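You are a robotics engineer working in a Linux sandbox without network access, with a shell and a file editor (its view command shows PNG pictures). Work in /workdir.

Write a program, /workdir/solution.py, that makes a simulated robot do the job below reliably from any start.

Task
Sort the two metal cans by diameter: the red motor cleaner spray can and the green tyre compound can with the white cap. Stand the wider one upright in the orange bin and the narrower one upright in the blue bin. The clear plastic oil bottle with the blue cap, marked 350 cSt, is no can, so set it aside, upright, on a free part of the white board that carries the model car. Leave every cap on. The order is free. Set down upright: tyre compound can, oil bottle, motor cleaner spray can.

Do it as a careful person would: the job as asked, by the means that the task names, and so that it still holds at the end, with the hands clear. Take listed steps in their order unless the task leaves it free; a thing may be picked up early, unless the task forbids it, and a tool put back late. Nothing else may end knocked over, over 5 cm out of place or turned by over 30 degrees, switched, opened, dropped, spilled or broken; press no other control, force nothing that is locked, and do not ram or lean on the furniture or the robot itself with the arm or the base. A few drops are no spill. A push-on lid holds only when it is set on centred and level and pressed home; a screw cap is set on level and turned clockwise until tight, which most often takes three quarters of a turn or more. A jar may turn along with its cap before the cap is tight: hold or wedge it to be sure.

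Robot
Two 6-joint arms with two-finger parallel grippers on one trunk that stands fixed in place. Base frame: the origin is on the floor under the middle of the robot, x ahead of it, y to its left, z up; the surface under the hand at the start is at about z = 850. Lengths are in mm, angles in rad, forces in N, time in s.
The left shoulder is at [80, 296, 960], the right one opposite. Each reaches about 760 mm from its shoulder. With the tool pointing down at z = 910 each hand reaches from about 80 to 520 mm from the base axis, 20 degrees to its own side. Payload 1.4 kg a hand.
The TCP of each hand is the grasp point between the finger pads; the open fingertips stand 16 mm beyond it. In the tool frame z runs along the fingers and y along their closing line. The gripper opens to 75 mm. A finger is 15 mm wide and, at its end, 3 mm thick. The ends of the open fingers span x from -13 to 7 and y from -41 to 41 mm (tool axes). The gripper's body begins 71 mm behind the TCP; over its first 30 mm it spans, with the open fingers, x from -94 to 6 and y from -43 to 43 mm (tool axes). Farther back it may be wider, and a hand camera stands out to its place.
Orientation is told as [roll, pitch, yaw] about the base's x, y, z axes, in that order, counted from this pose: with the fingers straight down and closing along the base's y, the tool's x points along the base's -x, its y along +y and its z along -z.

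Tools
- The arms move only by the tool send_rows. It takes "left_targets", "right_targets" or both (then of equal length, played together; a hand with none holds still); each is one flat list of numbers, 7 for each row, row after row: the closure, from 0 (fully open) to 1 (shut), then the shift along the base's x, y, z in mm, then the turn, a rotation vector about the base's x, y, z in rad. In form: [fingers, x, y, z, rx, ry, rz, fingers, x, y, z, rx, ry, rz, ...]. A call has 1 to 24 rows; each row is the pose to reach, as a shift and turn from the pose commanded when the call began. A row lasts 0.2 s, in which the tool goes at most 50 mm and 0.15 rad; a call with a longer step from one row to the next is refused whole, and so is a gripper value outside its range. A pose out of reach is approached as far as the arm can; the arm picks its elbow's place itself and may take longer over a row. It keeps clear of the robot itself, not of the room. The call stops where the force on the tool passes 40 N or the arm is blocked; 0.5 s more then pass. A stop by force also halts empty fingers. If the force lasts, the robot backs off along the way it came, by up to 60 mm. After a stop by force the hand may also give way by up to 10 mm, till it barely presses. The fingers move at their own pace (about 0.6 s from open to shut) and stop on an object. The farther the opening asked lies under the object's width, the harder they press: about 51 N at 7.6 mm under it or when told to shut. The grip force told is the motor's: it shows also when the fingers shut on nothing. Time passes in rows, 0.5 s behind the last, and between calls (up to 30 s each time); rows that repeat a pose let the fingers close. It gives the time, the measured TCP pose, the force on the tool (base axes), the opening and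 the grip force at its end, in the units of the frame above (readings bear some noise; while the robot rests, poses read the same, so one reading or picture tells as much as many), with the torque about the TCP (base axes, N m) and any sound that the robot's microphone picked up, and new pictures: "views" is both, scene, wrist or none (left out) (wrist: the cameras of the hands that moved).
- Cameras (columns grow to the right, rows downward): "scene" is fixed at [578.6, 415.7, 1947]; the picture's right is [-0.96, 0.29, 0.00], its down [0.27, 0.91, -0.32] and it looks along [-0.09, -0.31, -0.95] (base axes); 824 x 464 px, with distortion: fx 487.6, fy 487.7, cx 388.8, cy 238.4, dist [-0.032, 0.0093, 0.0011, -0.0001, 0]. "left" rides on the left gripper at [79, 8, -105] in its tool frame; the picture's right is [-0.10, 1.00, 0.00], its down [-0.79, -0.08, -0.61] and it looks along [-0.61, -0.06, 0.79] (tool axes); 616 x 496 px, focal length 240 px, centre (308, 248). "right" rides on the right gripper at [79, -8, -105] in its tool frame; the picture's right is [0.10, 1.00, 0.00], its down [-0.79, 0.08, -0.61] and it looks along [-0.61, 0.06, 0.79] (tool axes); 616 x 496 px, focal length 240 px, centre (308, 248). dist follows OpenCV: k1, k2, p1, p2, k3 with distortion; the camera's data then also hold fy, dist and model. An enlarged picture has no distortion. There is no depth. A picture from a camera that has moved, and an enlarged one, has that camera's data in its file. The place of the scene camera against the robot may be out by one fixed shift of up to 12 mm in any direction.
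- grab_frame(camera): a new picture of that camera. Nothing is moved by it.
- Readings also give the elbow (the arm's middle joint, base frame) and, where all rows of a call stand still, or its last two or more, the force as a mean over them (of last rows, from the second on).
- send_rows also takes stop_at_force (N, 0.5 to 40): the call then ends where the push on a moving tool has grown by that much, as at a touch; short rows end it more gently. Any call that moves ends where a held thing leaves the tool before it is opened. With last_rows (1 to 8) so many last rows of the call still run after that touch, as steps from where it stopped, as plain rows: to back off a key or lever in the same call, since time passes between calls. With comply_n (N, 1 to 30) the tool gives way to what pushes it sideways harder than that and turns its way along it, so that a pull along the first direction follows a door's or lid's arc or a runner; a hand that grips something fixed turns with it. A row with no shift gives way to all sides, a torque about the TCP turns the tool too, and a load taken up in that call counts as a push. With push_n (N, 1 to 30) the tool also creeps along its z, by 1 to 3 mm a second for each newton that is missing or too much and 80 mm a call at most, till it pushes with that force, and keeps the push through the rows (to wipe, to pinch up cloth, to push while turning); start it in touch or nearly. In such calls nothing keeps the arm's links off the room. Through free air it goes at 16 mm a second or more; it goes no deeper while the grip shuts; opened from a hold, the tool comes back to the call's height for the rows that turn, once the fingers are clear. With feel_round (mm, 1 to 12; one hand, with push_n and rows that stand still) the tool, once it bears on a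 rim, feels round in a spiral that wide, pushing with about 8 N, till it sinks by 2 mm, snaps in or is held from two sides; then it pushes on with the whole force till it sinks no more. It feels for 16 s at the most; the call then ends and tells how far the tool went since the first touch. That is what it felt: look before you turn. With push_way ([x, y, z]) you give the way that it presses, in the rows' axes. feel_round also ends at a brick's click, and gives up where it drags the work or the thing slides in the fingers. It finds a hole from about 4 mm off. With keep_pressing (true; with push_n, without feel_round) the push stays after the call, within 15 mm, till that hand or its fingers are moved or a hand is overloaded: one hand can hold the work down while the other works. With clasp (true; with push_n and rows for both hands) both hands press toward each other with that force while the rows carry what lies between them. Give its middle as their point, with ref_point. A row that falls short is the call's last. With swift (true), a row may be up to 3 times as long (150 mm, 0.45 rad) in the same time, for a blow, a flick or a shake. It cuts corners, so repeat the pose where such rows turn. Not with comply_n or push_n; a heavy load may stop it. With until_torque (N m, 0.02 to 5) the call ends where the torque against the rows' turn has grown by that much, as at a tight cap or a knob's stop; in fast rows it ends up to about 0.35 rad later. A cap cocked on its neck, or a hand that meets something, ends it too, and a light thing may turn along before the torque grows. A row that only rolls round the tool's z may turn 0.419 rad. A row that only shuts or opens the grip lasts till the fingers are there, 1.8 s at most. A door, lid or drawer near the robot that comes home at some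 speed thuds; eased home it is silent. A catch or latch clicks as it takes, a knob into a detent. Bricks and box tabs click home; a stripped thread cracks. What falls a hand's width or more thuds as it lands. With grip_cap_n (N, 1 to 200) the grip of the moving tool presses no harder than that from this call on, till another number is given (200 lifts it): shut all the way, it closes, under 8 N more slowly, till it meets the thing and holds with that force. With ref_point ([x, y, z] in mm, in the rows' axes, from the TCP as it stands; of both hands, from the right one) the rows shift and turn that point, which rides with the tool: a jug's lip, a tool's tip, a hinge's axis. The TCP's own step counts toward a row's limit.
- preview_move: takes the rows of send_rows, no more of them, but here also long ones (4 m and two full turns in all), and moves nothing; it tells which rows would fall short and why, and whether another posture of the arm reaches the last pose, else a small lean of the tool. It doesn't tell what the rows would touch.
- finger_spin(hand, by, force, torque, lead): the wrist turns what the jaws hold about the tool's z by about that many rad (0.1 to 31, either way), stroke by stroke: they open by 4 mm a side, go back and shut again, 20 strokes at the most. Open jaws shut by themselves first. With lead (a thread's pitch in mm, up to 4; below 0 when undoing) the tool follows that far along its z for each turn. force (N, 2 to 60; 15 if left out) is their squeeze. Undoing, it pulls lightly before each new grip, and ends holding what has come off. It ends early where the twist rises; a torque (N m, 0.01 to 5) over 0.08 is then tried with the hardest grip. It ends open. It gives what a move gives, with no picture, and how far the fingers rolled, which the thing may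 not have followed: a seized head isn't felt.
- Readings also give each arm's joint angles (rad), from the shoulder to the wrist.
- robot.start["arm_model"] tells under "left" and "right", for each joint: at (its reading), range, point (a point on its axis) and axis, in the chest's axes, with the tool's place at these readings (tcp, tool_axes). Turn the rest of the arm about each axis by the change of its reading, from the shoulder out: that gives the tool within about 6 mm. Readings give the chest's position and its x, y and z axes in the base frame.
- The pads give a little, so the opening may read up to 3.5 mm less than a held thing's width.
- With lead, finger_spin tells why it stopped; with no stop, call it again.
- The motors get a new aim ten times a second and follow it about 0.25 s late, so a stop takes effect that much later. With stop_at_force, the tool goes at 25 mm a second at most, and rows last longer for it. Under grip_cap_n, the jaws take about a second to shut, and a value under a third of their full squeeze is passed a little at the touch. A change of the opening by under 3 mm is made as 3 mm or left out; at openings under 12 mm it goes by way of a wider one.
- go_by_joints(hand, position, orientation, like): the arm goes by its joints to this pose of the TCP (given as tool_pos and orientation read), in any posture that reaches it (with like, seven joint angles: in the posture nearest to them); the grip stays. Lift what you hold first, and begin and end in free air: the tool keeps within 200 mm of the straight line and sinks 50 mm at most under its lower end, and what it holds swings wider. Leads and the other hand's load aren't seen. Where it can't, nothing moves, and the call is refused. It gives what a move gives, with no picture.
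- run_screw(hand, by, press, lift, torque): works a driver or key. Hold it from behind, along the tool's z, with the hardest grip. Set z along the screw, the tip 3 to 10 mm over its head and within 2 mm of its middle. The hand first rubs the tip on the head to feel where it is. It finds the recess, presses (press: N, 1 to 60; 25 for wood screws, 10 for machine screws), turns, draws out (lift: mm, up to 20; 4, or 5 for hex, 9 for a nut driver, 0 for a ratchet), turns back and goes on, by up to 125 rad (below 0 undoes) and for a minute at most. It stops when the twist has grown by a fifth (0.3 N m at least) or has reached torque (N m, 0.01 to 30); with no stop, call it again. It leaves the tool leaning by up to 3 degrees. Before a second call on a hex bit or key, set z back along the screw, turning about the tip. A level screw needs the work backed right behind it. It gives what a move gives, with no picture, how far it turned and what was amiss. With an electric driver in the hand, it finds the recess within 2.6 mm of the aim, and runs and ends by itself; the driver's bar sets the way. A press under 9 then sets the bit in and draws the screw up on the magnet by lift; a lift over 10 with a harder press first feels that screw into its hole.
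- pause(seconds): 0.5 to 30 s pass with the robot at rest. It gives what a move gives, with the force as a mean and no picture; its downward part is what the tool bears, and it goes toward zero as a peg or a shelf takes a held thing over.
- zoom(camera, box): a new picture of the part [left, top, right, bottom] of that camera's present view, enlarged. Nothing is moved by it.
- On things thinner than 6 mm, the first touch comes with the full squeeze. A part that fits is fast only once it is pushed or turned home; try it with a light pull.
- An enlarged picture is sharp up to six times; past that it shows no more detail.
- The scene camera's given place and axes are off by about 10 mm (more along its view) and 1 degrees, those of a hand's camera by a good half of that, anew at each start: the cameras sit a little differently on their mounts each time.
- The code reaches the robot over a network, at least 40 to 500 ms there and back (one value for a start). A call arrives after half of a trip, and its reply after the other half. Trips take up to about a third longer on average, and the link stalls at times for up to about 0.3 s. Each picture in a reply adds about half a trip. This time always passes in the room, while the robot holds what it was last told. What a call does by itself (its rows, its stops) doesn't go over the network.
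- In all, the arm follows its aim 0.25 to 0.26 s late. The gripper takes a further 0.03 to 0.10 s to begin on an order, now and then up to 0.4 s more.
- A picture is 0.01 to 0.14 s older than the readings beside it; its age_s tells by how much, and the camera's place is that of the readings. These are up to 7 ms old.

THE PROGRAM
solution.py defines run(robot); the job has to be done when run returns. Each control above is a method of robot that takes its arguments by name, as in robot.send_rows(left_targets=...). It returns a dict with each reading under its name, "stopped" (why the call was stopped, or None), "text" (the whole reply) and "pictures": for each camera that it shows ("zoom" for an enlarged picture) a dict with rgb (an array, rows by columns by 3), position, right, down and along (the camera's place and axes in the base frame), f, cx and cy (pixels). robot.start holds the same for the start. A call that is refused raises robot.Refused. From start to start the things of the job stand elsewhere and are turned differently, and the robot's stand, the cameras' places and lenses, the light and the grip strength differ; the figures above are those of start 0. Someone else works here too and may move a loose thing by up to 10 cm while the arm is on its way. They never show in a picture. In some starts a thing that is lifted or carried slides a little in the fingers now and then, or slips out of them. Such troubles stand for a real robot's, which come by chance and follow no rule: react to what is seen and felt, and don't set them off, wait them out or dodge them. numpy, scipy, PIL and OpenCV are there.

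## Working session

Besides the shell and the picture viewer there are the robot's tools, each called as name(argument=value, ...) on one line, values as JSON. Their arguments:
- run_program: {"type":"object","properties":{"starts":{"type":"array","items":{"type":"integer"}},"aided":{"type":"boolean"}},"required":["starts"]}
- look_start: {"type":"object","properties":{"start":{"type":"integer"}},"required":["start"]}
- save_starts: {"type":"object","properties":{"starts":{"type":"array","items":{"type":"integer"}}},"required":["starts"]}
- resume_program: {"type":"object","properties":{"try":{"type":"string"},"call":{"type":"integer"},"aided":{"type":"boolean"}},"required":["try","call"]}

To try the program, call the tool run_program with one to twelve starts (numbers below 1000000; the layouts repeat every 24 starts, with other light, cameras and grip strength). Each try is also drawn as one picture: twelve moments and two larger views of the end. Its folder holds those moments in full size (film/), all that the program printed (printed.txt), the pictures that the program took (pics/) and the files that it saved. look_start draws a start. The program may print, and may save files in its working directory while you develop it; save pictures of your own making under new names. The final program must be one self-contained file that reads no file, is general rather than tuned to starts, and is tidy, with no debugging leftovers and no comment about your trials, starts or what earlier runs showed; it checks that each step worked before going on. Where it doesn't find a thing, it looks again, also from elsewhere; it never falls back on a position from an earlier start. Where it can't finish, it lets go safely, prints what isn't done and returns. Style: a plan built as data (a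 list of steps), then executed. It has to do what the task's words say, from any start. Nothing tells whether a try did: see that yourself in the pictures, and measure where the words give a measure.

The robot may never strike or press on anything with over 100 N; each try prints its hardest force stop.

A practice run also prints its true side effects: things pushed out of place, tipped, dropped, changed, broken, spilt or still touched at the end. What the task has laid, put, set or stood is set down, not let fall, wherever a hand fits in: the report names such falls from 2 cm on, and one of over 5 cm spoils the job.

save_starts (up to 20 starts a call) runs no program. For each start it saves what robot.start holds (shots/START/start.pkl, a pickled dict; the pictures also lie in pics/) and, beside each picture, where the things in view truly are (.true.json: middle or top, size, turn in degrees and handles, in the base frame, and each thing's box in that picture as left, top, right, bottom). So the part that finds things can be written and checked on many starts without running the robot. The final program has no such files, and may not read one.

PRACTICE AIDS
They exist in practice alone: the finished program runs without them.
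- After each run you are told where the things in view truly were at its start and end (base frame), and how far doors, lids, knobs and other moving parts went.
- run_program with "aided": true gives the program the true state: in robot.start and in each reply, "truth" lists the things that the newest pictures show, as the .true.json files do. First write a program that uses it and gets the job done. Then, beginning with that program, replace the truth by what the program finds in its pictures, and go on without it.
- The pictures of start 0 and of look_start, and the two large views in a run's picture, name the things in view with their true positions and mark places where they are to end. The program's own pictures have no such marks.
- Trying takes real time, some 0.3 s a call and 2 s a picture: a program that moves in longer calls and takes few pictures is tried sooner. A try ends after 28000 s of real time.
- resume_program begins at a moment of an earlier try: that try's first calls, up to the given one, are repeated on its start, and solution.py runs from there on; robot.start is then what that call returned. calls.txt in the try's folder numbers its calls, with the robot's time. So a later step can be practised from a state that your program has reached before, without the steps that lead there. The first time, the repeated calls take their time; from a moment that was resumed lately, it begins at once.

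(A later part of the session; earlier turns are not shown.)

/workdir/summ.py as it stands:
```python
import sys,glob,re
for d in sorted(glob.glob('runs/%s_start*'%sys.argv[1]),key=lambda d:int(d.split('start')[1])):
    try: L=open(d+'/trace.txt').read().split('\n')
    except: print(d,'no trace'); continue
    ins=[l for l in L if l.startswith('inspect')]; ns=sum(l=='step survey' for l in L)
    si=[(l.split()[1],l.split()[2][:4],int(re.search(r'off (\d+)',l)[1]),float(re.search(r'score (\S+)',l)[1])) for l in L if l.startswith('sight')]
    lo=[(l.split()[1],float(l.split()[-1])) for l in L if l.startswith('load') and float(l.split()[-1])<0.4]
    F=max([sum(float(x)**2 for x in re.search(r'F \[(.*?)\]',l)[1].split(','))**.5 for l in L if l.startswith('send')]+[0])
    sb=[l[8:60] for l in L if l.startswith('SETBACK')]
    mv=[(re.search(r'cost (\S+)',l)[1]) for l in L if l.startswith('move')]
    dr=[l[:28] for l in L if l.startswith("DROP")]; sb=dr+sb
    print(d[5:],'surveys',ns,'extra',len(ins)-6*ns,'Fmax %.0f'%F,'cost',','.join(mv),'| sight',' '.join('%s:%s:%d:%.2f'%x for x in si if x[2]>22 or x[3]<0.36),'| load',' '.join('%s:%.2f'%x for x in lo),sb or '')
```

run_program(starts=[61,68,69,70,71,72,73,74,76,77,78,79], aided=true)

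```text
start 61: the program ran to its end; ended at 370 s after 288 calls; force stops 0; side effects: none; picture: runs/023_start61/film.png
truly, at the start (base frame, mm): tyre compound can middle [527.0, -80.0, 897.0], turned -90.0 degrees; parts bin middle [405.0, -169.0, 875.0], turned -163.0 degrees; damper oil bottle middle [458.0, 21.0, 905.0], turned 113.0 degrees; set-up board middle [808.0, 100.0, 860.0], turned -90.0 degrees; motor cleaner can middle [509.0, 158.0, 939.0], turned 13.0 degrees; parts bin middle [444.0, 315.0, 875.0], turned 109.0 degrees; measuring cup middle [380.0, 120.0, 879.0], turned -90.0 degrees; spray button middle [509.0, 158.0, 1037.0], slid to -0.0 (shut 0.0, open 3.0); dauber cap middle [526.0, -80.0, 907.0], turned -90.0 degrees; oil bottle cap middle [458.0, 21.0, 955.0], turned 113.0 degrees; tools drawer middle [481.0, -500.0, 652.0], slid to 0.0 (shut 0.0, open 380.0); spur gear middle [660.0, -254.0, 859.0], turned -90.0 degrees; dusting brush middle [638.0, -394.0, 858.0], turned -20.0 degrees; parts tray middle [660.0, -230.0, 863.0], turned -90.0 degrees; spur gear middle [660.0, -204.0, 859.0], turned -90.0 degrees; rear axle middle [649.0, 92.0, 904.0], turned to 0.0 degrees (shut 0.0, open 360.0)
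truly, at the end (base frame, mm): tyre compound can middle [410.0, -167.0, 899.0], turned -107.0 degrees; parts bin middle [406.0, -169.0, 875.0], turned -163.0 degrees; damper oil bottle middle [655.0, 204.0, 922.0], turned 124.0 degrees; set-up board middle [808.0, 100.0, 860.0], turned -90.0 degrees; motor cleaner can middle [449.0, 315.0, 943.0], turned 43.0 degrees; parts bin middle [448.0, 315.0, 875.0], turned 109.0 degrees; spray button middle [449.0, 315.0, 1041.0], slid to -0.0 (shut 0.0, open 3.0)
truly, parts that move: spray button slides from 0 (shut) to 3 (open) mm: -0 at the start, -0 to -0 on the way, -0 at the end; tools drawer slides from 0 (shut) to 380 (open) mm: 0 at the start, 0 to 0 on the way, 0 at the end; rear axle turns from 0 (shut) to 360 (open) degrees: 0 at the start, 0 to 0 on the way, 0 at the end; wheel hub turns from 0 (shut) to 360 (open) degrees: 0 at the start, 0 to 0 on the way, 0 at the end; pinion gear turns from 0 (shut) to 360 (open) degrees: -0 at the start, -0 to -0 on the way, -0 at the end
Setback: the tyre compound can slipped out of the hand.
Setback: the tyre compound can has slid too far in the fingers to be carried.
Done: the tyre compound can (53 mm across) stands in its place, the blue bin.
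Done: the motor cleaner spray can (66 mm across) stands in its place, the orange bin.
Done: the oil bottle (38 mm across) stands in its place, the white board.

start 68: the program ran to its end; ended at 231 s after 165 calls; force stops 0; side effects: none; picture: runs/023_start68/film.png
truly, at the start (base frame, mm): tyre compound can middle [527.0, -80.0, 897.0], turned -90.0 degrees; parts bin middle [346.0, -185.0, 875.0], turned 56.0 degrees; damper oil bottle middle [448.0, 87.0, 905.0], turned 171.0 degrees; set-up board middle [808.0, 100.0, 860.0], turned -90.0 degrees; motor cleaner can middle [521.0, 262.0, 941.0], turned 90.0 degrees; parts bin middle [369.0, 292.0, 875.0], turned 66.0 degrees; measuring cup middle [380.0, 120.0, 879.0], turned -90.0 degrees; oil bottle cap middle [448.0, 87.0, 955.0], turned 171.0 degrees; spray button middle [516.0, 262.0, 1038.0], slid to -0.0 (shut 0.0, open 3.0); rear axle middle [649.0, 92.0, 904.0], turned to 0.0 degrees (shut 0.0, open 360.0); wheel hub middle [649.0, 54.0, 904.0], turned to 0.0 degrees (shut 0.0, open 360.0); dauber cap middle [526.0, -80.0, 907.0], turned -90.0 degrees; tools drawer middle [481.0, -500.0, 652.0], slid to 0.0 (shut 0.0, open 380.0); dusting brush middle [638.0, -394.0, 858.0], turned -20.0 degrees; spur gear middle [660.0, -254.0, 859.0], turned -90.0 degrees; parts tray middle [660.0, -230.0, 863.0], turned -90.0 degrees
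truly, at the end (base frame, mm): tyre compound can middle [351.0, -180.0, 899.0], turned -56.0 degrees; parts bin middle [347.0, -184.0, 875.0], turned 56.0 degrees; damper oil bottle middle [653.0, 198.0, 922.0], turned -167.0 degrees; set-up board middle [808.0, 100.0, 860.0], turned -90.0 degrees; motor cleaner can middle [373.0, 290.0, 943.0], turned 89.0 degrees; parts bin middle [372.0, 292.0, 875.0], turned 66.0 degrees; spray button middle [373.0, 290.0, 1041.0], slid to -0.0 (shut 0.0, open 3.0)
truly, parts that move: spray button slides from 0 (shut) to 3 (open) mm: -0 at the start, -0 to -0 on the way, -0 at the end; rear axle turns from 0 (shut) to 360 (open) degrees: 0 at the start, 0 to 0 on the way, 0 at the end; wheel hub turns from 0 (shut) to 360 (open) degrees: 0 at the start, 0 to 0 on the way, 0 at the end; tools drawer slides from 0 (shut) to 380 (open) mm: 0 at the start, 0 to 0 on the way, 0 at the end; pinion gear turns from 0 (shut) to 360 (open) degrees: -0 at the start, -0 to -0 on the way, -0 at the end
Done: the tyre compound can (52 mm across) stands in its place, the blue bin.
Done: the motor cleaner spray can (68 mm across) stands in its place, the orange bin.
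Done: the oil bottle (38 mm across) stands in its place, the white board.

start 69: the program ran to its end; ended at 182 s after 163 calls; force stops 0; side effects: none; picture: runs/023_start69/film.png
truly, at the start (base frame, mm): tyre compound can middle [527.0, -280.0, 897.0], turned -90.0 degrees; parts bin middle [409.0, -250.0, 875.0], turned 93.0 degrees; damper oil bottle middle [451.0, -107.0, 905.0], turned -41.0 degrees; set-up board middle [808.0, -100.0, 860.0], turned -90.0 degrees; motor cleaner can middle [515.0, 40.0, 939.0], turned -90.0 degrees; parts bin middle [380.0, 156.0, 875.0], turned 154.0 degrees; battery pack middle [650.0, 320.0, 862.0], turned -83.0 degrees; lap timer reset key middle [658.0, 477.0, 866.0], slid to -0.0 (shut 0.0, open 1.0); spray button middle [515.0, 40.0, 1037.0], slid to -0.0 (shut 0.0, open 3.0); battery pack middle [718.0, 275.0, 862.0], turned -86.0 degrees; tools drawer middle [481.0, -700.0, 652.0], slid to 0.0 (shut 0.0, open 380.0); lap timer start key middle [658.0, 503.0, 866.0], slid to -0.0 (shut 0.0, open 1.0); pocket lap timer middle [670.0, 490.0, 859.0], turned -90.0 degrees; cleaning swab middle [715.0, 152.0, 855.0], turned -22.0 degrees; dusting brush middle [638.0, -594.0, 858.0], turned -20.0 degrees; dauber cap middle [526.0, -280.0, 907.0], turned -90.0 degrees
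truly, at the end (base frame, mm): tyre compound can middle [410.0, -246.0, 899.0], turned -10.0 degrees; parts bin middle [409.0, -250.0, 875.0], turned 93.0 degrees; damper oil bottle middle [657.0, -195.0, 922.0], turned -18.0 degrees; set-up board middle [808.0, -100.0, 860.0], turned -90.0 degrees; motor cleaner can middle [385.0, 155.0, 943.0], turned -78.0 degrees; parts bin middle [381.0, 156.0, 875.0], turned 155.0 degrees; dauber cap middle [410.0, -246.0, 909.0], turned -10.0 degrees; spray button middle [385.0, 155.0, 1041.0], slid to -0.0 (shut 0.0, open 3.0)
truly, parts that move: lap timer reset key slides from 0 (shut) to 1 (open) mm: -0 at the start, -0 to -0 on the way, -0 at the end; spray button slides from 0 (shut) to 3 (open) mm: -0 at the start, -0 to -0 on the way, -0 at the end; tools drawer slides from 0 (shut) to 380 (open) mm: 0 at the start, 0 to 0 on the way, 0 at the end; lap timer start key slides from 0 (shut) to 1 (open) mm: -0 at the start, -0 to -0 on the way, -0 at the end; wheel hub turns from 0 (shut) to 360 (open) degrees: 0 at the start, 0 to 0 on the way, 0 at the end; rear axle turns from 0 (shut) to 360 (open) degrees: 0 at the start, 0 to 0 on the way, 0 at the end; pinion gear turns from 0 (shut) to 360 (open) degrees: -0 at the start, -0 to -0 on the way, -0 at the end
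Done: the tyre compound can (53 mm across) stands in its place, the blue bin.
Done: the motor cleaner spray can (66 mm across) stands in its place, the orange bin.
Done: the oil bottle (38 mm across) stands in its place, the white board.

start 70: the program ran to its end; ended at 257 s after 205 calls; force stops 0; side effects: none; picture: runs/023_start70/film.png
truly, at the start (base frame, mm): tyre compound can middle [527.0, -80.0, 897.0], turned -90.0 degrees; parts bin middle [349.0, -70.0, 875.0], turned 53.0 degrees; damper oil bottle middle [510.0, 207.0, 905.0], turned -47.0 degrees; set-up board middle [808.0, 100.0, 860.0], turned -90.0 degrees; motor cleaner can middle [514.0, 288.0, 939.0], turned 85.0 degrees; parts bin middle [376.0, 267.0, 875.0], turned -48.0 degrees; spray button middle [514.0, 288.0, 1037.0], slid to -0.0 (shut 0.0, open 3.0); oil bottle cap middle [510.0, 207.0, 955.0], turned -47.0 degrees; dauber cap middle [526.0, -80.0, 907.0], turned -90.0 degrees; spur gear middle [660.0, -254.0, 859.0], turned -90.0 degrees; dusting brush middle [638.0, -394.0, 858.0], turned -20.0 degrees; parts tray middle [660.0, -230.0, 863.0], turned -90.0 degrees; spur gear middle [660.0, -204.0, 859.0], turned -90.0 degrees; measuring cup middle [380.0, 120.0, 879.0], turned -90.0 degrees; battery pack middle [650.0, 520.0, 862.0], turned -83.0 degrees; battery pack middle [718.0, 475.0, 862.0], turned -86.0 degrees
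truly, at the end (base frame, mm): tyre compound can middle [354.0, -64.0, 899.0], turned -82.0 degrees; parts bin middle [352.0, -68.0, 875.0], turned 52.0 degrees; damper oil bottle middle [653.0, 192.0, 922.0], turned -18.0 degrees; set-up board middle [808.0, 100.0, 860.0], turned -90.0 degrees; motor cleaner can middle [359.0, 262.0, 943.0], turned 69.0 degrees; parts bin middle [354.0, 263.0, 875.0], turned -49.0 degrees; spray button middle [359.0, 262.0, 1041.0], slid to -0.0 (shut 0.0, open 3.0)
truly, parts that move: spray button slides from 0 (shut) to 3 (open) mm: -0 at the start, -0 to -0 on the way, -0 at the end; wheel hub turns from 0 (shut) to 360 (open) degrees: 0 at the start, 0 to 0 on the way, 0 at the end; pinion gear turns from 0 (shut) to 360 (open) degrees: -0 at the start, -0 to -0 on the way, -0 at the end; rear axle turns from 0 (shut) to 360 (open) degrees: 0 at the start, 0 to 0 on the way, 0 at the end; lap timer reset key slides from 0 (shut) to 1 (open) mm: -0 at the start, -0 to -0 on the way, -0 at the end
Setback: the motor cleaner spray can slipped out of the hand.
Done: the tyre compound can (54 mm across) stands in its place, the blue bin.
Done: the motor cleaner spray can (66 mm across) stands in its place, the orange bin.
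Done: the oil bottle (39 mm across) stands in its place, the white board.

start 71: the program ran to its end; ended at 209 s after 168 calls; force stops 0; side effects: none; picture: runs/023_start71/film.png
truly, at the start (base frame, mm): tyre compound can middle [527.0, -80.0, 897.0], turned -90.0 degrees; parts bin middle [422.0, -130.0, 875.0], turned -174.0 degrees; damper oil bottle middle [470.0, -18.0, 905.0], turned 5.0 degrees; set-up board middle [808.0, 100.0, 860.0], turned -90.0 degrees; motor cleaner can middle [515.0, 240.0, 939.0], turned -90.0 degrees; parts bin middle [353.0, 246.0, 875.0], turned 75.0 degrees; measuring cup middle [380.0, 120.0, 879.0], turned -90.0 degrees; dauber cap middle [526.0, -80.0, 907.0], turned -90.0 degrees; spray button middle [515.0, 240.0, 1037.0], slid to -0.0 (shut 0.0, open 3.0); spur gear middle [660.0, -254.0, 859.0], turned -90.0 degrees; dusting brush middle [638.0, -394.0, 858.0], turned -20.0 degrees; parts tray middle [660.0, -230.0, 863.0], turned -90.0 degrees; spur gear middle [660.0, -204.0, 859.0], turned -90.0 degrees; oil bottle cap middle [470.0, -18.0, 955.0], turned 5.0 degrees; rear axle middle [649.0, 92.0, 904.0], turned to 0.0 degrees (shut 0.0, open 360.0); sponge middle [750.0, -500.0, 869.0]
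truly, at the end (base frame, mm): tyre compound can middle [428.0, -128.0, 899.0], turned -89.0 degrees; parts bin middle [424.0, -129.0, 875.0], turned -174.0 degrees; damper oil bottle middle [648.0, 199.0, 922.0], turned 62.0 degrees; set-up board middle [808.0, 100.0, 860.0], turned -90.0 degrees; motor cleaner can middle [359.0, 245.0, 943.0], turned -90.0 degrees; parts bin middle [356.0, 246.0, 875.0], turned 74.0 degrees; spray button middle [359.0, 245.0, 1041.0], slid to -0.0 (shut 0.0, open 3.0)
truly, parts that move: spray button slides from 0 (shut) to 3 (open) mm: -0 at the start, -0 to -0 on the way, -0 at the end; rear axle turns from 0 (shut) to 360 (open) degrees: 0 at the start, 0 to 0 on the way, 0 at the end; wheel hub turns from 0 (shut) to 360 (open) degrees: 0 at the start, 0 to 0 on the way, 0 at the end; pinion gear turns from 0 (shut) to 360 (open) degrees: -0 at the start, -0 to -0 on the way, -0 at the end
Done: the tyre compound can (54 mm across) stands in its place, the blue bin.
Done: the motor cleaner spray can (66 mm across) stands in its place, the orange bin.
Done: the oil bottle (39 mm across) stands in its place, the white board.

start 72: the program ran to its end; ended at 180 s after 160 calls; force stops 0; side effects: none; picture: runs/023_start72/film.png
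truly, at the start (base frame, mm): tyre compound can middle [527.0, -30.0, 897.0], turned -90.0 degrees; parts bin middle [376.0, -71.0, 875.0], turned 170.0 degrees; damper oil bottle middle [482.0, 118.0, 905.0], turned -22.0 degrees; set-up board middle [808.0, 150.0, 860.0], turned -90.0 degrees; motor cleaner can middle [436.0, 276.0, 939.0], turned 75.0 degrees; parts bin middle [412.0, 442.0, 875.0], turned 19.0 degrees; measuring cup middle [380.0, 170.0, 879.0], turned -90.0 degrees; spray button middle [436.0, 276.0, 1037.0], slid to -0.0 (shut 0.0, open 3.0); oil bottle cap middle [482.0, 118.0, 955.0], turned -22.0 degrees; dusting brush middle [638.0, -344.0, 858.0], turned -20.0 degrees; spur gear middle [660.0, -204.0, 859.0], turned -90.0 degrees; parts tray middle [660.0, -180.0, 863.0], turned -90.0 degrees; spur gear middle [660.0, -154.0, 859.0], turned -90.0 degrees; dauber cap middle [526.0, -30.0, 907.0], turned -90.0 degrees; rear axle middle [649.0, 142.0, 904.0], turned to 0.0 degrees (shut 0.0, open 360.0); wheel hub middle [649.0, 104.0, 904.0], turned to 0.0 degrees (shut 0.0, open 360.0)
truly, at the end (base frame, mm): tyre compound can middle [380.0, -74.0, 899.0], turned -70.0 degrees; parts bin middle [377.0, -73.0, 875.0], turned 170.0 degrees; damper oil bottle middle [658.0, 254.0, 922.0], turned -29.0 degrees; set-up board middle [808.0, 150.0, 860.0], turned -90.0 degrees; motor cleaner can middle [417.0, 445.0, 943.0], turned 101.0 degrees; parts bin middle [414.0, 443.0, 875.0], turned 19.0 degrees; spray button middle [417.0, 445.0, 1041.0], slid to -0.0 (shut 0.0, open 3.0)
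truly, parts that move: spray button slides from 0 (shut) to 3 (open) mm: -0 at the start, -0 to -0 on the way, -0 at the end; rear axle turns from 0 (shut) to 360 (open) degrees: 0 at the start, 0 to 0 on the way, 0 at the end; wheel hub turns from 0 (shut) to 360 (open) degrees: 0 at the start, 0 to 0 on the way, 0 at the end; tyres drawer slides from 0 (shut) to 380 (open) mm: 0 at the start, 0 to 0 on the way, 0 at the end; pinion gear turns from 0 (shut) to 360 (open) degrees: -0 at the start, -0 to -0 on the way, -0 at the end; lap timer reset key slides from 0 (shut) to 1 (open) mm: -0 at the start, -0 to -0 on the way, -0 at the end
Done: the tyre compound can (52 mm across) stands in its place, the blue bin.
Done: the motor cleaner spray can (66 mm across) stands in its place, the orange bin.
Done: the oil bottle (39 mm across) stands in its place, the white board.

start 73: the program ran to its end; ended at 184 s after 165 calls; force stops 0; side effects: none; picture: runs/023_start73/film.png
truly, at the start (base frame, mm): tyre compound can middle [527.0, -30.0, 897.0], turned -90.0 degrees; parts bin middle [376.0, -67.0, 875.0], turned 18.0 degrees; damper oil bottle middle [516.0, 64.0, 905.0], turned -11.0 degrees; set-up board middle [808.0, 150.0, 860.0], turned -90.0 degrees; motor cleaner can middle [499.0, 293.0, 939.0], turned 123.0 degrees; parts bin middle [441.0, 436.0, 875.0], turned 74.0 degrees; measuring cup middle [380.0, 170.0, 879.0], turned -90.0 degrees; spray button middle [499.0, 293.0, 1037.0], slid to -0.0 (shut 0.0, open 3.0); dusting brush middle [638.0, -344.0, 858.0], turned -20.0 degrees; spur gear middle [660.0, -204.0, 859.0], turned -90.0 degrees; parts tray middle [660.0, -180.0, 863.0], turned -90.0 degrees;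 tools drawer middle [481.0, -450.0, 652.0], slid to 0.0 (shut 0.0, open 380.0); dauber cap middle [526.0, -30.0, 907.0], turned -90.0 degrees; spur gear middle [660.0, -154.0, 859.0], turned -90.0 degrees; oil bottle cap middle [516.0, 64.0, 955.0], turned -11.0 degrees; rear axle middle [649.0, 142.0, 904.0], turned to 0.0 degrees (shut 0.0, open 360.0)
truly, at the end (base frame, mm): tyre compound can middle [383.0, -64.0, 899.0], turned -89.0 degrees; parts bin middle [377.0, -66.0, 875.0], turned 18.0 degrees; damper oil bottle middle [659.0, 254.0, 922.0], turned -12.0 degrees; set-up board middle [808.0, 150.0, 860.0], turned -90.0 degrees; motor cleaner can middle [448.0, 440.0, 943.0], turned 148.0 degrees; parts bin middle [443.0, 437.0, 875.0], turned 74.0 degrees; spray button middle [448.0, 440.0, 1041.0], slid to -0.0 (shut 0.0, open 3.0)
truly, parts that move: spray button slides from 0 (shut) to 3 (open) mm: -0 at the start, -0 to -0 on the way, -0 at the end; tools drawer slides from 0 (shut) to 380 (open) mm: 0 at the start, 0 to 0 on the way, 0 at the end; rear axle turns from 0 (shut) to 360 (open) degrees: 0 at the start, 0 to 0 on the way, 0 at the end; wheel hub turns from 0 (shut) to 360 (open) degrees: 0 at the start, 0 to 0 on the way, 0 at the end; pinion gear turns from 0 (shut) to 360 (open) degrees: -0 at the start, -0 to -0 on the way, -0 at the end; lap timer reset key slides from 0 (shut) to 1 (open) mm: -0 at the start, -0 to -0 on the way, -0 at the end
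Done: the tyre compound can (52 mm across) stands in its place, the blue bin.
Done: the motor cleaner spray can (67 mm across) stands in its place, the orange bin.
Done: the oil bottle (37 mm across) stands in its place, the white board.

start 74: the program ran to its end; ended at 226 s after 179 calls; force stops 0; side effects: none; picture: runs/023_start74/film.png
truly, at the start (base frame, mm): tyre compound can middle [527.0, -80.0, 897.0], turned -90.0 degrees; parts bin middle [345.0, -77.0, 875.0], turned 155.0 degrees; damper oil bottle middle [527.0, 60.0, 905.0], turned 129.0 degrees; set-up board middle [808.0, 100.0, 860.0], turned -90.0 degrees; motor cleaner can middle [516.0, 145.0, 939.0], turned 8.0 degrees; parts bin middle [350.0, 278.0, 875.0], turned 164.0 degrees; measuring cup middle [380.0, 120.0, 879.0], turned -90.0 degrees; spray button middle [516.0, 145.0, 1037.0], slid to -0.0 (shut 0.0, open 3.0); cleaning swab middle [715.0, 352.0, 855.0], turned -22.0 degrees; dauber cap middle [526.0, -80.0, 907.0], turned -90.0 degrees; oil bottle cap middle [527.0, 60.0, 955.0], turned 129.0 degrees; rear axle middle [649.0, 92.0, 904.0], turned to 0.0 degrees (shut 0.0, open 360.0); battery pack middle [650.0, 520.0, 862.0], turned -83.0 degrees; spur gear middle [660.0, -254.0, 859.0], turned -90.0 degrees; dusting brush middle [638.0, -394.0, 858.0], turned -20.0 degrees; parts tray middle [660.0, -230.0, 863.0], turned -90.0 degrees
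truly, at the end (base frame, mm): tyre compound can middle [344.0, -76.0, 899.0], turned -104.0 degrees; parts bin middle [347.0, -75.0, 875.0], turned 155.0 degrees; damper oil bottle middle [646.0, 199.0, 922.0], turned 140.0 degrees; set-up board middle [808.0, 100.0, 860.0], turned -90.0 degrees; motor cleaner can middle [350.0, 284.0, 943.0], turned 27.0 degrees; parts bin middle [352.0, 280.0, 875.0], turned 164.0 degrees; spray button middle [350.0, 284.0, 1041.0], slid to -0.0 (shut 0.0, open 3.0)
truly, parts that move: spray button slides from 0 (shut) to 3 (open) mm: -0 at the start, -0 to -0 on the way, -0 at the end; rear axle turns from 0 (shut) to 360 (open) degrees: 0 at the start, 0 to 0 on the way, 0 at the end; wheel hub turns from 0 (shut) to 360 (open) degrees: 0 at the start, 0 to 0 on the way, 0 at the end; pinion gear turns from 0 (shut) to 360 (open) degrees: -0 at the start, -0 to -0 on the way, -0 at the end
Done: the tyre compound can (54 mm across) stands in its place, the blue bin.
Done: the motor cleaner spray can (66 mm across) stands in its place, the orange bin.
Done: the oil bottle (38 mm across) stands in its place, the white board.

start 76: the program ran to its end; ended at 188 s after 160 calls; force stops 0; side effects: none; picture: runs/023_start76/film.png
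truly, at the start (base frame, mm): tyre compound can middle [527.0, 20.0, 897.0], turned -90.0 degrees; parts bin middle [378.0, -91.0, 875.0], turned -142.0 degrees; damper oil bottle middle [376.0, 143.0, 905.0], turned -95.0 degrees; set-up board middle [808.0, 200.0, 860.0], turned -90.0 degrees; motor cleaner can middle [484.0, 251.0, 939.0], turned -6.0 degrees; parts bin middle [447.0, 466.0, 875.0], turned -80.0 degrees; measuring cup middle [380.0, 220.0, 879.0], turned -90.0 degrees; oil bottle cap middle [376.0, 143.0, 955.0], turned -95.0 degrees; spray button middle [484.0, 251.0, 1037.0], slid to -0.0 (shut 0.0, open 3.0); dusting brush middle [638.0, -294.0, 858.0], turned -20.0 degrees; tools drawer middle [481.0, -400.0, 652.0], slid to 0.0 (shut 0.0, open 380.0); spur gear middle [660.0, -154.0, 859.0], turned -90.0 degrees; parts tray middle [660.0, -130.0, 863.0], turned -90.0 degrees; spur gear middle [660.0, -104.0, 859.0], turned -90.0 degrees; dauber cap middle [526.0, 20.0, 907.0], turned -90.0 degrees; rear axle middle [649.0, 192.0, 904.0], turned to 0.0 degrees (shut 0.0, open 360.0)
truly, at the end (base frame, mm): tyre compound can middle [387.0, -88.0, 899.0], turned -56.0 degrees; parts bin middle [379.0, -90.0, 875.0], turned -142.0 degrees; damper oil bottle middle [660.0, 304.0, 922.0], turned -105.0 degrees; set-up board middle [808.0, 200.0, 860.0], turned -90.0 degrees; motor cleaner can middle [451.0, 468.0, 943.0], turned 26.0 degrees; parts bin middle [449.0, 467.0, 875.0], turned -80.0 degrees; spray button middle [451.0, 468.0, 1041.0], slid to -0.0 (shut 0.0, open 3.0)
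truly, parts that move: spray button slides from 0 (shut) to 3 (open) mm: -0 at the start, -0 to -0 on the way, -0 at the end; tools drawer slides from 0 (shut) to 380 (open) mm: 0 at the start, 0 to 0 on the way, 0 at the end; rear axle turns from 0 (shut) to 360 (open) degrees: 0 at the start, 0 to 0 on the way, 0 at the end; wheel hub turns from 0 (shut) to 360 (open) degrees: 0 at the start, 0 to 0 on the way, 0 at the end; pinion gear turns from 0 (shut) to 360 (open) degrees: -0 at the start, -0 to -0 on the way, -0 at the end
Done: the tyre compound can (53 mm across) stands in its place, the blue bin.
Done: the motor cleaner spray can (66 mm across) stands in its place, the orange bin.
Done: the oil bottle (38 mm across) stands in its place, the white board.

start 77: the program ran to its end; ended at 387 s after 370 calls; force stops 0; side effects: oil tipped; oil was dropped, not set down; picture: runs/023_start77/film.png
truly, at the start (base frame, mm): tyre compound can middle [527.0, -80.0, 897.0], turned -90.0 degrees; parts bin middle [331.0, -144.0, 875.0], turned 178.0 degrees; damper oil bottle middle [374.0, 35.0, 905.0], turned -119.0 degrees; set-up board middle [808.0, 100.0, 860.0], turned -90.0 degrees; motor cleaner can middle [517.0, 278.0, 939.0], turned -54.0 degrees; parts bin middle [374.0, 279.0, 875.0], turned 38.0 degrees; spray button middle [517.0, 278.0, 1037.0], slid to -0.0 (shut 0.0, open 3.0); dauber cap middle [526.0, -80.0, 907.0], turned -90.0 degrees; spur gear middle [660.0, -254.0, 859.0], turned -90.0 degrees; dusting brush middle [638.0, -394.0, 858.0], turned -20.0 degrees; parts tray middle [660.0, -230.0, 863.0], turned -90.0 degrees; spur gear middle [660.0, -204.0, 859.0], turned -90.0 degrees; measuring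 cup middle [380.0, 120.0, 879.0], turned -90.0 degrees; oil bottle cap middle [374.0, 35.0, 955.0], turned -119.0 degrees; cleaning swab middle [715.0, 352.0, 855.0], turned -22.0 degrees; lap timer reset key middle [658.0, 677.0, 866.0], slid to -0.0 (shut 0.0, open 1.0)
truly, at the end (base frame, mm): tyre compound can middle [336.0, -142.0, 899.0], turned -102.0 degrees; parts bin middle [334.0, -142.0, 875.0], turned 178.0 degrees; damper oil bottle middle [683.0, 180.0, 885.0], turned -95.0 degrees; set-up board middle [809.0, 99.0, 860.0], turned -90.0 degrees; motor cleaner can middle [379.0, 279.0, 943.0], turned -52.0 degrees; parts bin middle [375.0, 279.0, 875.0], turned 37.0 degrees; spray button middle [379.0, 279.0, 1041.0], slid to -0.0 (shut 0.0, open 3.0)
truly, parts that move: spray button slides from 0 (shut) to 3 (open) mm: -0 at the start, -0 to -0 on the way, -0 at the end; lap timer reset key slides from 0 (shut) to 1 (open) mm: -0 at the start, -0 to -0 on the way, -0 at the end; wheel hub turns from 0 (shut) to 360 (open) degrees: 0 at the start, 0 to 0 on the way, 0 at the end; pinion gear turns from 0 (shut) to 360 (open) degrees: -0 at the start, -0 to -0 on the way, -0 at the end; rear axle turns from 0 (shut) to 360 (open) degrees: 0 at the start, 0 to 0 on the way, 0 at the end
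Setback: the motor cleaner spray can has slid too far in the fingers to be carried.
Setback: the oil bottle does not stand in its place.
Setback: stopped in row 3 (left hand): the arm was blocked (hand on something outside); the commanded pose is now the measured one.
Setback: stopped in row 3 (left hand): the arm was blocked (hand on something outside); the commanded pose is now the measured one.
Setback: there is no clear way to take the oil bottle.
Setback: there is no clear way to take the oil bottle.
Setback: there is no clear way to take the oil bottle.
Setback: there is no clear way to take the oil bottle.
Setback: there is no clear way to take the oil bottle.
Setback: there is no clear way to take the oil bottle.
Done: the tyre compound can (52 mm across) stands in its place, the blue bin.
Done: the motor cleaner spray can (66 mm across) stands in its place, the orange bin.
NOT done: the oil bottle does not stand in its place.

start 78: the program ran to its end; ended at 204 s after 165 calls; force stops 0; side effects: none; picture: runs/023_start78/film.png
truly, at the start (base frame, mm): tyre compound can middle [527.0, -280.0, 897.0], turned -90.0 degrees; parts bin middle [439.0, -390.0, 875.0], turned 83.0 degrees; damper oil bottle middle [455.0, -100.0, 905.0], turned -41.0 degrees; set-up board middle [808.0, -100.0, 860.0], turned -90.0 degrees; motor cleaner can middle [487.0, 151.0, 939.0], turned 8.0 degrees; parts bin middle [350.0, 173.0, 875.0], turned 174.0 degrees; dauber cap middle [526.0, -280.0, 907.0], turned -90.0 degrees; spray button middle [487.0, 151.0, 1037.0], slid to -0.0 (shut 0.0, open 3.0); measuring cup middle [380.0, -80.0, 879.0], turned -90.0 degrees; battery pack middle [650.0, 320.0, 862.0], turned -83.0 degrees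; oil bottle cap middle [455.0, -100.0, 955.0], turned -41.0 degrees; lap timer reset key middle [658.0, 477.0, 866.0], slid to -0.0 (shut 0.0, open 1.0); battery pack middle [718.0, 275.0, 862.0], turned -86.0 degrees; lap timer start key middle [658.0, 503.0, 866.0], slid to -0.0 (shut 0.0, open 1.0); pocket lap timer middle [670.0, 490.0, 859.0], turned -90.0 degrees; cleaning swab middle [715.0, 152.0, 855.0], turned -22.0 degrees
truly, at the end (base frame, mm): tyre compound can middle [441.0, -393.0, 899.0], turned -180.0 degrees; parts bin middle [439.0, -390.0, 875.0], turned 83.0 degrees; damper oil bottle middle [651.0, -205.0, 922.0], turned -40.0 degrees; set-up board middle [808.0, -100.0, 860.0], turned -90.0 degrees; motor cleaner can middle [354.0, 170.0, 943.0], turned 10.0 degrees; parts bin middle [351.0, 172.0, 875.0], turned 173.0 degrees; dauber cap middle [441.0, -393.0, 909.0], turned -180.0 degrees; spray button middle [354.0, 170.0, 1041.0], slid to -0.0 (shut 0.0, open 3.0)
truly, parts that move: spray button slides from 0 (shut) to 3 (open) mm: -0 at the start, -0 to -0 on the way, -0 at the end; lap timer reset key slides from 0 (shut) to 1 (open) mm: -0 at the start, -0 to -0 on the way, -0 at the end; lap timer start key slides from 0 (shut) to 1 (open) mm: -0 at the start, -0 to -0 on the way, -0 at the end; wheel hub turns from 0 (shut) to 360 (open) degrees: 0 at the start, 0 to 0 on the way, 0 at the end; rear axle turns from 0 (shut) to 360 (open) degrees: 0 at the start, 0 to 0 on the way, 0 at the end; pinion gear turns from 0 (shut) to 360 (open) degrees: -0 at the start, -0 to -0 on the way, -0 at the end
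Done: the tyre compound can (54 mm across) stands in its place, the blue bin.
Done: the motor cleaner spray can (66 mm across) stands in its place, the orange bin.
Done: the oil bottle (38 mm across) stands in its place, the white board.

start 79: the program ran to its end; ended at 255 s after 200 calls; force stops 0; side effects: none; picture: runs/023_start79/film.png
truly, at the start (base frame, mm): tyre compound can middle [527.0, -30.0, 897.0], turned -90.0 degrees; parts bin middle [403.0, 45.0, 875.0], turned 6.0 degrees; damper oil bottle middle [533.0, 66.0, 905.0], turned -8.0 degrees; set-up board middle [808.0, 150.0, 860.0], turned -90.0 degrees; motor cleaner can middle [519.0, 275.0, 941.0], turned -1.0 degrees; parts bin middle [481.0, 386.0, 877.0], turned -102.0 degrees; measuring cup middle [380.0, 170.0, 879.0], turned -90.0 degrees; dusting brush middle [638.0, -344.0, 858.0], turned -20.0 degrees; spray button middle [515.0, 275.0, 1038.0], slid to -0.0 (shut 0.0, open 3.0); spur gear middle [660.0, -204.0, 859.0], turned -90.0 degrees; tools drawer middle [481.0, -450.0, 652.0], slid to 0.0 (shut 0.0, open 380.0); parts tray middle [660.0, -180.0, 863.0], turned -90.0 degrees; spur gear middle [660.0, -154.0, 859.0], turned -90.0 degrees; dauber cap middle [526.0, -30.0, 907.0], turned -90.0 degrees; oil bottle cap middle [531.0, 66.0, 956.0], turned -8.0 degrees; rear axle middle [649.0, 142.0, 904.0], turned to 0.0 degrees (shut 0.0, open 360.0)
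truly, at the end (base frame, mm): tyre compound can middle [407.0, 48.0, 899.0], turned -112.0 degrees; parts bin middle [404.0, 46.0, 875.0], turned 6.0 degrees; damper oil bottle middle [651.0, 258.0, 922.0], turned 48.0 degrees; set-up board middle [808.0, 150.0, 860.0], turned -90.0 degrees; motor cleaner can middle [484.0, 387.0, 945.0], turned 10.0 degrees; parts bin middle [481.0, 386.0, 877.0], turned -102.0 degrees; spray button middle [482.0, 387.0, 1043.0], slid to -0.0 (shut 0.0, open 3.0)
truly, parts that move: spray button slides from 0 (shut) to 3 (open) mm: -0 at the start, -0 to -0 on the way, -0 at the end; tools drawer slides from 0 (shut) to 380 (open) mm: 0 at the start, 0 to 0 on the way, 0 at the end; rear axle turns from 0 (shut) to 360 (open) degrees: 0 at the start, 0 to 0 on the way, 0 at the end; tyres drawer slides from 0 (shut) to 380 (open) mm: 0 at the start, 0 to 0 on the way, 0 at the end; wheel hub turns from 0 (shut) to 360 (open) degrees: 0 at the start, 0 to 0 on the way, 0 at the end; pinion gear turns from 0 (shut) to 360 (open) degrees: -0 at the start, -0 to -0 on the way, -0 at the end
Setback: the motor cleaner spray can slipped out of the hand.
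Done: the tyre compound can (54 mm across) stands in its place, the blue bin.
Done: the motor cleaner spray can (66 mm across) stands in its place, the orange bin.
Done: the oil bottle (38 mm across) stands in its place, the white board.
```

```bash
cd /workdir && python3 summ.py 023 | cut -c1-260; n=$(grep -n "step approach oil" runs/023_start77/trace.txt | head -1 | cut -d: -f1); sed -n "$((n+1))p" runs/023_start77/trace.txt;  sed -n "$((n+17)),$((n+62))p" runs/023_start77/trace.txt | cut -c1-190
```

```text
023_start61 surveys 6 extra 51 Fmax 12 cost 3.1,3.0,0.6,10.9,3.1 | sight  | load 7:0.08 ['the tyre compound can slipped out of the hand', 'the tyre compound can has slid too far in the finger']
023_start68 surveys 4 extra 15 Fmax 14 cost 6.6,0.7,10.1 | sight  | load  
023_start69 surveys 4 extra 15 Fmax 13 cost 9.5,0.5,19.5 | sight  | load 35:0.37 36:0.39 38:0.36 40:0.37 41:0.38 
023_start70 surveys 5 extra 24 Fmax 12 cost 3.9,1.9,1.8,22.6 | sight  | load  ['the motor cleaner spray can slipped out of the hand']
023_start71 surveys 4 extra 15 Fmax 11 cost 0.4,23.2,4.1 | sight  | load  
023_start72 surveys 4 extra 15 Fmax 14 cost 6.9,0.5,9.8 | sight  | load  
023_start73 surveys 4 extra 15 Fmax 14 cost 5.8,0.4,8.1 | sight 31:oil:23:0.77 | load  
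023_start74 surveys 4 extra 15 Fmax 24 cost 7.8,0.9,20.5 | sight  | load 39:0.39 40:0.38 42:0.39 44:0.39 
023_start76 surveys 4 extra 15 Fmax 13 cost 11.9,0.4,15.7 | sight  | load  
023_start77 surveys 14 extra 33 Fmax 17 cost 6.2,0.7,0.6,11.5,429.7,433.4 | sight 57:oil:2:0.32 58:oil:1:0.11 59:oil:2:0.09 60:oil:2:0.11 61:oil:4:0.12 62:oil:6:0.02 64:oil:2:0.32 65:oil:1:0.11 66:oil:3:0.11 67:oil:2:0.14 68:oil:3:0.11 69:oil:3:0.01 | load  ['
023_start78 surveys 4 extra 15 Fmax 11 cost 9.5,0.4,9.2 | sight  | load  
023_start79 surveys 5 extra 24 Fmax 12 cost 6.0,0.3,0.3,15.8 | sight  | load  ['the motor cleaner spray can slipped out of the hand']
move left pitch 0.8 grasp [371.7  32.9 894.1] swing 0.31 target [638.5 201.1 866.4] cost 11.5 white board 880.0
miss 0 [-0.81  0.52  0.29]
send l 223.2 [372.7  33.2 894.6] F [-2.9, 2.2, -1.8] gap 35.6 51.2 
step lift oil bottle
truth ('damper oi', [374.0, 35.0, 920.0], -120.0, 1)
send l 224.6 [373.   33.1 910.1] F [0.7, -0.1, -3.4] gap 35.6 50.6 
truth ('damper oi', [376.0, 34.0, 993.0], -120.0, 1)
send l 226.3 [374.4  32.  983.2] F [-0.3, 1.0, -4.0] gap 35.6 51.0 
load 46 oil bottle slid [ -2.    2.9 -29.6] [ 1.1 -0.5 -0. ] score 0.41
hold 13.39
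step carry oil bottle
route [ 598.  210. 1012.]
truth ('damper oi', [597.0, 210.0, 1031.0], -108.0, 2)
send l 230.8 [ 596.9  207.1 1020.2] F [-8.2, 0.6, -4.7] gap 35.6 51.0 
load 47 oil bottle slid [0.1 0.  0.7] [-0.4  0.1 -0. ] score 0.45
sight 48 white boar off 9 [ 8.6 -3.   5.7] [-1.  -1.5 -0.2] score 0.83 err [ 2.4 -5.3 -3.3] [-1.3 -0.3  1.9]
truth ('damper oi', [642.0, 204.0, 972.0], -108.0, 2)
send l 234.5 [637.3 201.2 963.6] F [-9.5, 1.4, -3.5] gap 35.6 51.4 
load 49 oil bottle slid [ 29.1 -10.2 -10. ] [-1.2  0.2  0. ] score 0.4
sight 50 white boar off 1 [ 1.2 -1.   0.1] [-0.2 -0.3 -0.1] score 0.78 err [ 2.2 -5.3 -4.8] [-1.5 -0.   1.9]
miss 25 [ 22.02  -8.47 -10.18]
truth ('damper oi', [622.0, 210.0, 974.0], -109.0, 2)
send l 236.7 [616.5 207.6 967.1] F [8.0, -1.7, 0.7] gap 35.6 50.9 
send l 237.8 [613.9 209.  972.3] F [5.7, -1.6, -0.3] gap 35.6 51.3 
load 51 oil bottle slid [ 5.1  2.6 -0.1] [-0.3  0.   0. ] score 0.41
sight 52 white boar off 1 [ 0.9  0.8 -0.5] [ 0.2 -0.1  0.1] score 0.8 err [ 2.2 -5.3 -5.4] [-1.2  0.1  1.8]
miss 25 [ 6.33  2.01 -1.68]
truth ('damper oi', [612.0, 215.0, 980.0], -108.0, 2)
send l 239.7 [606.1 209.5 974.4] F [12.1, -0.6, 1.7] gap 35.6 51.2 
load 53 oil bottle slid [ 0.2  0.1 -0.3] [-0. -0.  0.] score 0.41
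sight 54 white boar off 3 [-0.3 -3.9 -0.4] [-0.1 -0.1 -0.3] score 0.8 err [ 1.9 -2.7 -6.5] [-1.5  0.1  1.6]
miss 25 [-1.36  6.48  0.21]
step set_down oil bottle
truth ('damper oi', [613.0, 209.0, 958.0], -109.0, 3)
send l 243.5 [606.5 206.6 951.3] F [0.9, 0.4, 0.3] gap 35.6 50.7 
load 55 oil bottle slid [ 0.3 -0.   0.6] [ 0.1 -0.   0. ] score 0.4
touch 11 23.9 [0.83 0.91 2.47]
truth ('damper oi', [682.0, 177.0, 885.0], -89.0, 90)
send l 245.7 [608.  206.3 950.7] F [4.0, -0.4, 1.6] gap 50.8 0.1 
step withdraw
send l 247.4 [588.3 210.8 973.4] F [7.8, -2.1, 1.8] gap 50.8 0.1 
send l 249.2 [ 562.8  213.5 1045.7] F [-6.2, 1.7, -4.1] gap 50.8 0.1 
step retire
route [ 489.  226. 1155.] [ 170.  540. 1155.] [ 170.  540. 1130.]
send l 250.9 [ 491.6  225.2 1160. ] F [0.7, 0.5, -3.0] gap 50.8 0.0 
send l 254.6 [ 166.4  538.8 1159.7] F [1.0, -2.1, -2.4] gap 50.8 0.0 
send l 255.6 [ 169.4  540.4 1130.6] F [-0.2, 1.8, 2.1] gap 50.8 0.1 
```

```bash
cd /workdir && python3 -c "
import cv2,numpy as np
a=[cv2.imread('runs/023_'+f+'.jpg') for f in ('start77/fit045_sight','start77/fit046_load','start77/fit049_load','start69/fit036_load')]
b=[cv2.resize(x[200:744,270:650][::-1,::-1],None,fx=0.85,fy=0.85) for x in a]
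cv2.imwrite('v/a.png',np.hstack(b))"; for s in 61 68 69 70 71 72 73 74 76 77 78 79; do echo -n "$s: "; grep "^move" runs/023_start$s/trace.txt | grep board | head -1| cut -c1-50 | tr '\n' ' '; grep "^load.*oil" runs/023_start$s/trace.txt | awk '{printf "%s ",$NF}'; echo; done
```

```text
61: move left pitch 0.8 grasp [456.3  20.3 894.1] swin 0.63 0.62 0.65 0.64 0.64 0.64 
68: move left pitch 0.8 grasp [445.4  82.8 894. ] swin 0.58 0.54 0.61 0.59 
69: move right pitch 0.81 grasp [ 456.2 -106.2  894.1] 0.37 0.39 0.36 0.37 0.38 
70: move left pitch 0.8 grasp [509.3 206.9 894.1] swin 0.59 0.46 0.4 0.42 0.41 
71: move left pitch 0.8 grasp [471.8 -17.4 894.1] swin 0.51 0.42 0.5 0.4 0.41 0.46 
72: move left pitch 0.7 grasp [479.7 114.7 894.1] swin 0.48 0.49 0.5 0.46 0.46 
73: move left pitch 0.71 grasp [510.9  59.2 894.1] swi 0.51 0.5 0.52 0.5 0.51 
74: move left pitch 0.8 grasp [529.7  61.5 894.1] swin 0.39 0.38 0.39 0.39 0.41 
76: move left pitch 0.8 grasp [381.3 139.8 894.1] swin 0.49 0.48 0.54 0.56 0.57 
77: move left pitch 0.8 grasp [371.7  32.9 894.1] swin 0.41 0.45 0.4 0.41 0.41 0.4 
78: move right pitch 0.8 grasp [452.5 -96.3 894.1] swi 0.46 0.42 0.45 0.45 0.43 0.42 
79: move left pitch 0.7 grasp [530.   65.7 894.1] swin 0.56 0.51 0.54 0.52 0.47 
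```

View /workdir/v/a.png

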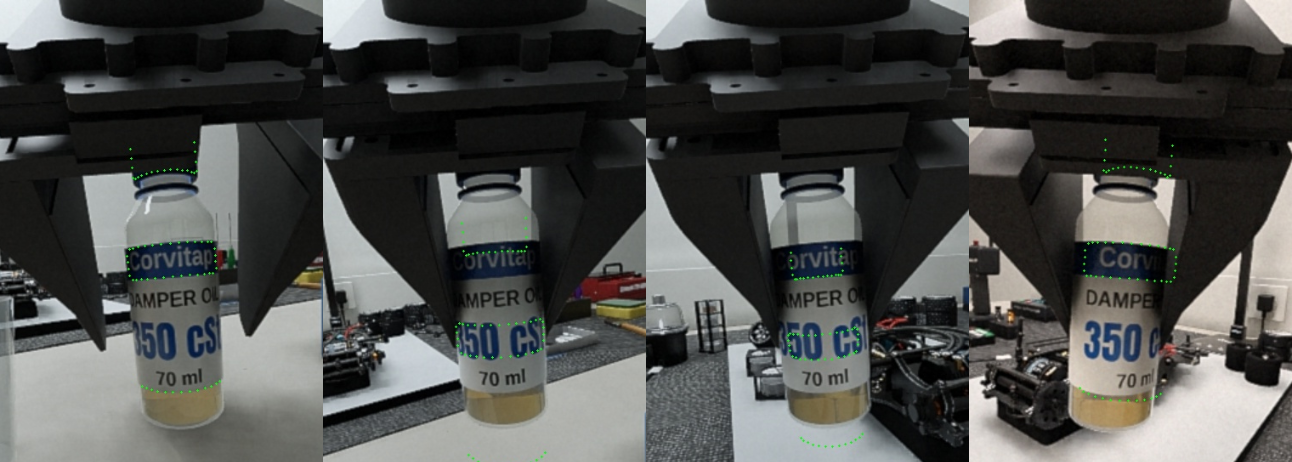

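```bash
cd /workdir && grep -l loads.pkl *.py; cat $(grep -l loads.pkl *.py | head -3) | cut -c1-220; ls runs/023_start77/pics | head -8; ls runs/023_start77/pics | wc -l; head -12 runs/023_start77/calls.txt; du -sh runs; df -h . | tail -1
```

```text
t21.py
t22.py
# in-hand pictures with a nominal expected pose, all in the tool frame
from t8 import *
import re,dev
num=lambda f:int(f.split('/')[-1].split('_')[0])
def cam(c): return Pose(np.array(c['position'],float),np.column_stack([c[x] for x in ('right','down','along')]))
def cases(d):
    s=int(d.split('start')[1]); st=pickle.load(open(f'shots/{s}/start.pkl','rb'))
    fs=sorted(glob.glob(d+'/pics/*_left.json')+glob.glob(d+'/pics/*_right.json'),key=num)[2:]
    M={}
    for side,f in zip(('left','right'),fs[:2]):
        intool=tool(st,side).inverse()@cam(st['pictures'][side]); c=pic(f); t=cam(c)@intool.inverse()
        v=View(c); g,=search(v,FINGERS,t.pos+grid([-18]*3,[18]*3,3),t.rot,2)
        seen,sc=fit(v,FINGERS,g,[8]*3+[0.01]*3,prior=t,reaches=(4,3,2,1.5)); M[side]=seen.inverse()@t@intool
    k=2; prev=''; B=dev.Bench(None); out=[]
    for l in open(d+'/trace.txt'):
        if (l.startswith('DROP') or 'SETB' in l) and (not d.endswith('017_start2') or 'does not' in l): break
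        if l.startswith('step approach'): item=next(i for i in B.items if i.name in l)
        if l.startswith('move'):
            side=l.split()[1]; pitch=float(l.split()[3]); h=float(re.search(r'grasp \[(.*?)\]',l)[1].split()[2])-850; first=True
        if l.startswith('load') or (l.startswith('sight') and not prev.startswith('load')):
            if l.startswith('load'):
                assert side in fs[k],(d,l,fs[k])
                out.append((fs[k],(M[side].pos,M[side].rot),item.name,pitch,h,first,l)); first=False
            k+=1
        prev=l
    return out
if __name__=='__main__':
    A=[]
    for d in sorted(glob.glob('runs/01[4-7]_start*')):
        try: A+=cases(d)
        except Exception as e: print(d,repr(e)[:200])
    d='runs/017_start2'
    pickle.dump(A,open('loads.pkl','wb')); print(len(A))
from t8 import *
import dev,time
from multiprocessing import Pool
cam=lambda c: Pose(np.array(c['position'],float),np.column_stack([c[x] for x in ('right','down','along')]))
A=pickle.load(open('loads.pkl','rb'))
def one(a):
    f,M,name,pitch,h,first,l=a
    c=pic(f); B=dev.Bench(None); item=next(i for i in B.items if i.name==name)
    t=Pose(np.array([400.,0,950]),aim(0.7,pitch))
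    v=View(c,t@Pose(*M)@cam(c).inverse())
    H=dev.Hand(None,'left',{'left_tool_pos':t.pos,'left_orientation':Rotation.from_matrix(t.rot@DOWN).as_euler('xyz')})
    H.load=item; H.held=Pose(h*UP,aim(0,pitch)).inverse(); e=H.load_pose; log=[]
    rg=np.random.default_rng(len(l)+int(h*10)+int(f.split("/")[-1][:3])); H.held=Pose(rg.normal(0,2.5,3)*(REP>1),turn(rg.normal(0,0.02,3)*(REP>1)))@H.held
    dev.trace=lambda k,*x: log.append(x[2])
    for _ in range(REP): H.check_load(v,None)
    n=H.load_pose; r=np.degrees(t.rot.T@turn_between(e.rot,n.rot))
    return f[5:-5],name[:3],h,pitch,log[-1],r[1],np.hypot(r[0],r[2]),(n.pos-e.pos)@e.axis,np.linalg.norm(np.cross(n.pos-e.pos,e.axis))
REP=int(sys.argv[1]) if len(sys.argv)>1 else 1
if __name__=='__main__':
    R=Pool(2).map(one,A)
    for n in ('mot','tyr','oil'):
        X=np.array([r[4:] for r in R if r[1]==n]); print(n,len(X),'score min %.2f med %.2f'%(X[:,0].min(),np.median(X[:,0])),'swing mean %.1f sd %.1f max %.1f'%(X[:,1].mean(),X[:,1].std(),abs(X[:,1]).max()),'side %.1f ma
    for r in R:
        if abs(r[5])>6 or r[6]>6 or r[4]<0.4 or '017_start2/pics/2[23]' in r[0][:20]+'[23]': print(r[0],r[1],np.round(r[2:],2).tolist())
000_left.json
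000_left.png
000_right.json
000_right.png
000_scene.json
000_scene.png
009_left.json
009_left.png
496
1 1.5 s send_rows
2 4.0 s send_rows
3 5.4 s send_rows
4 7.7 s send_rows
5 10.2 s send_rows
6 13.2 s send_rows
7 13.4 s grab_frame
8 14.1 s grab_frame
9 14.5 s grab_frame
10 15.9 s zoom
11 16.3 s zoom
12 16.8 s zoom
8.7G	runs
/dev/vda        252G   11G   71G  13% /
```

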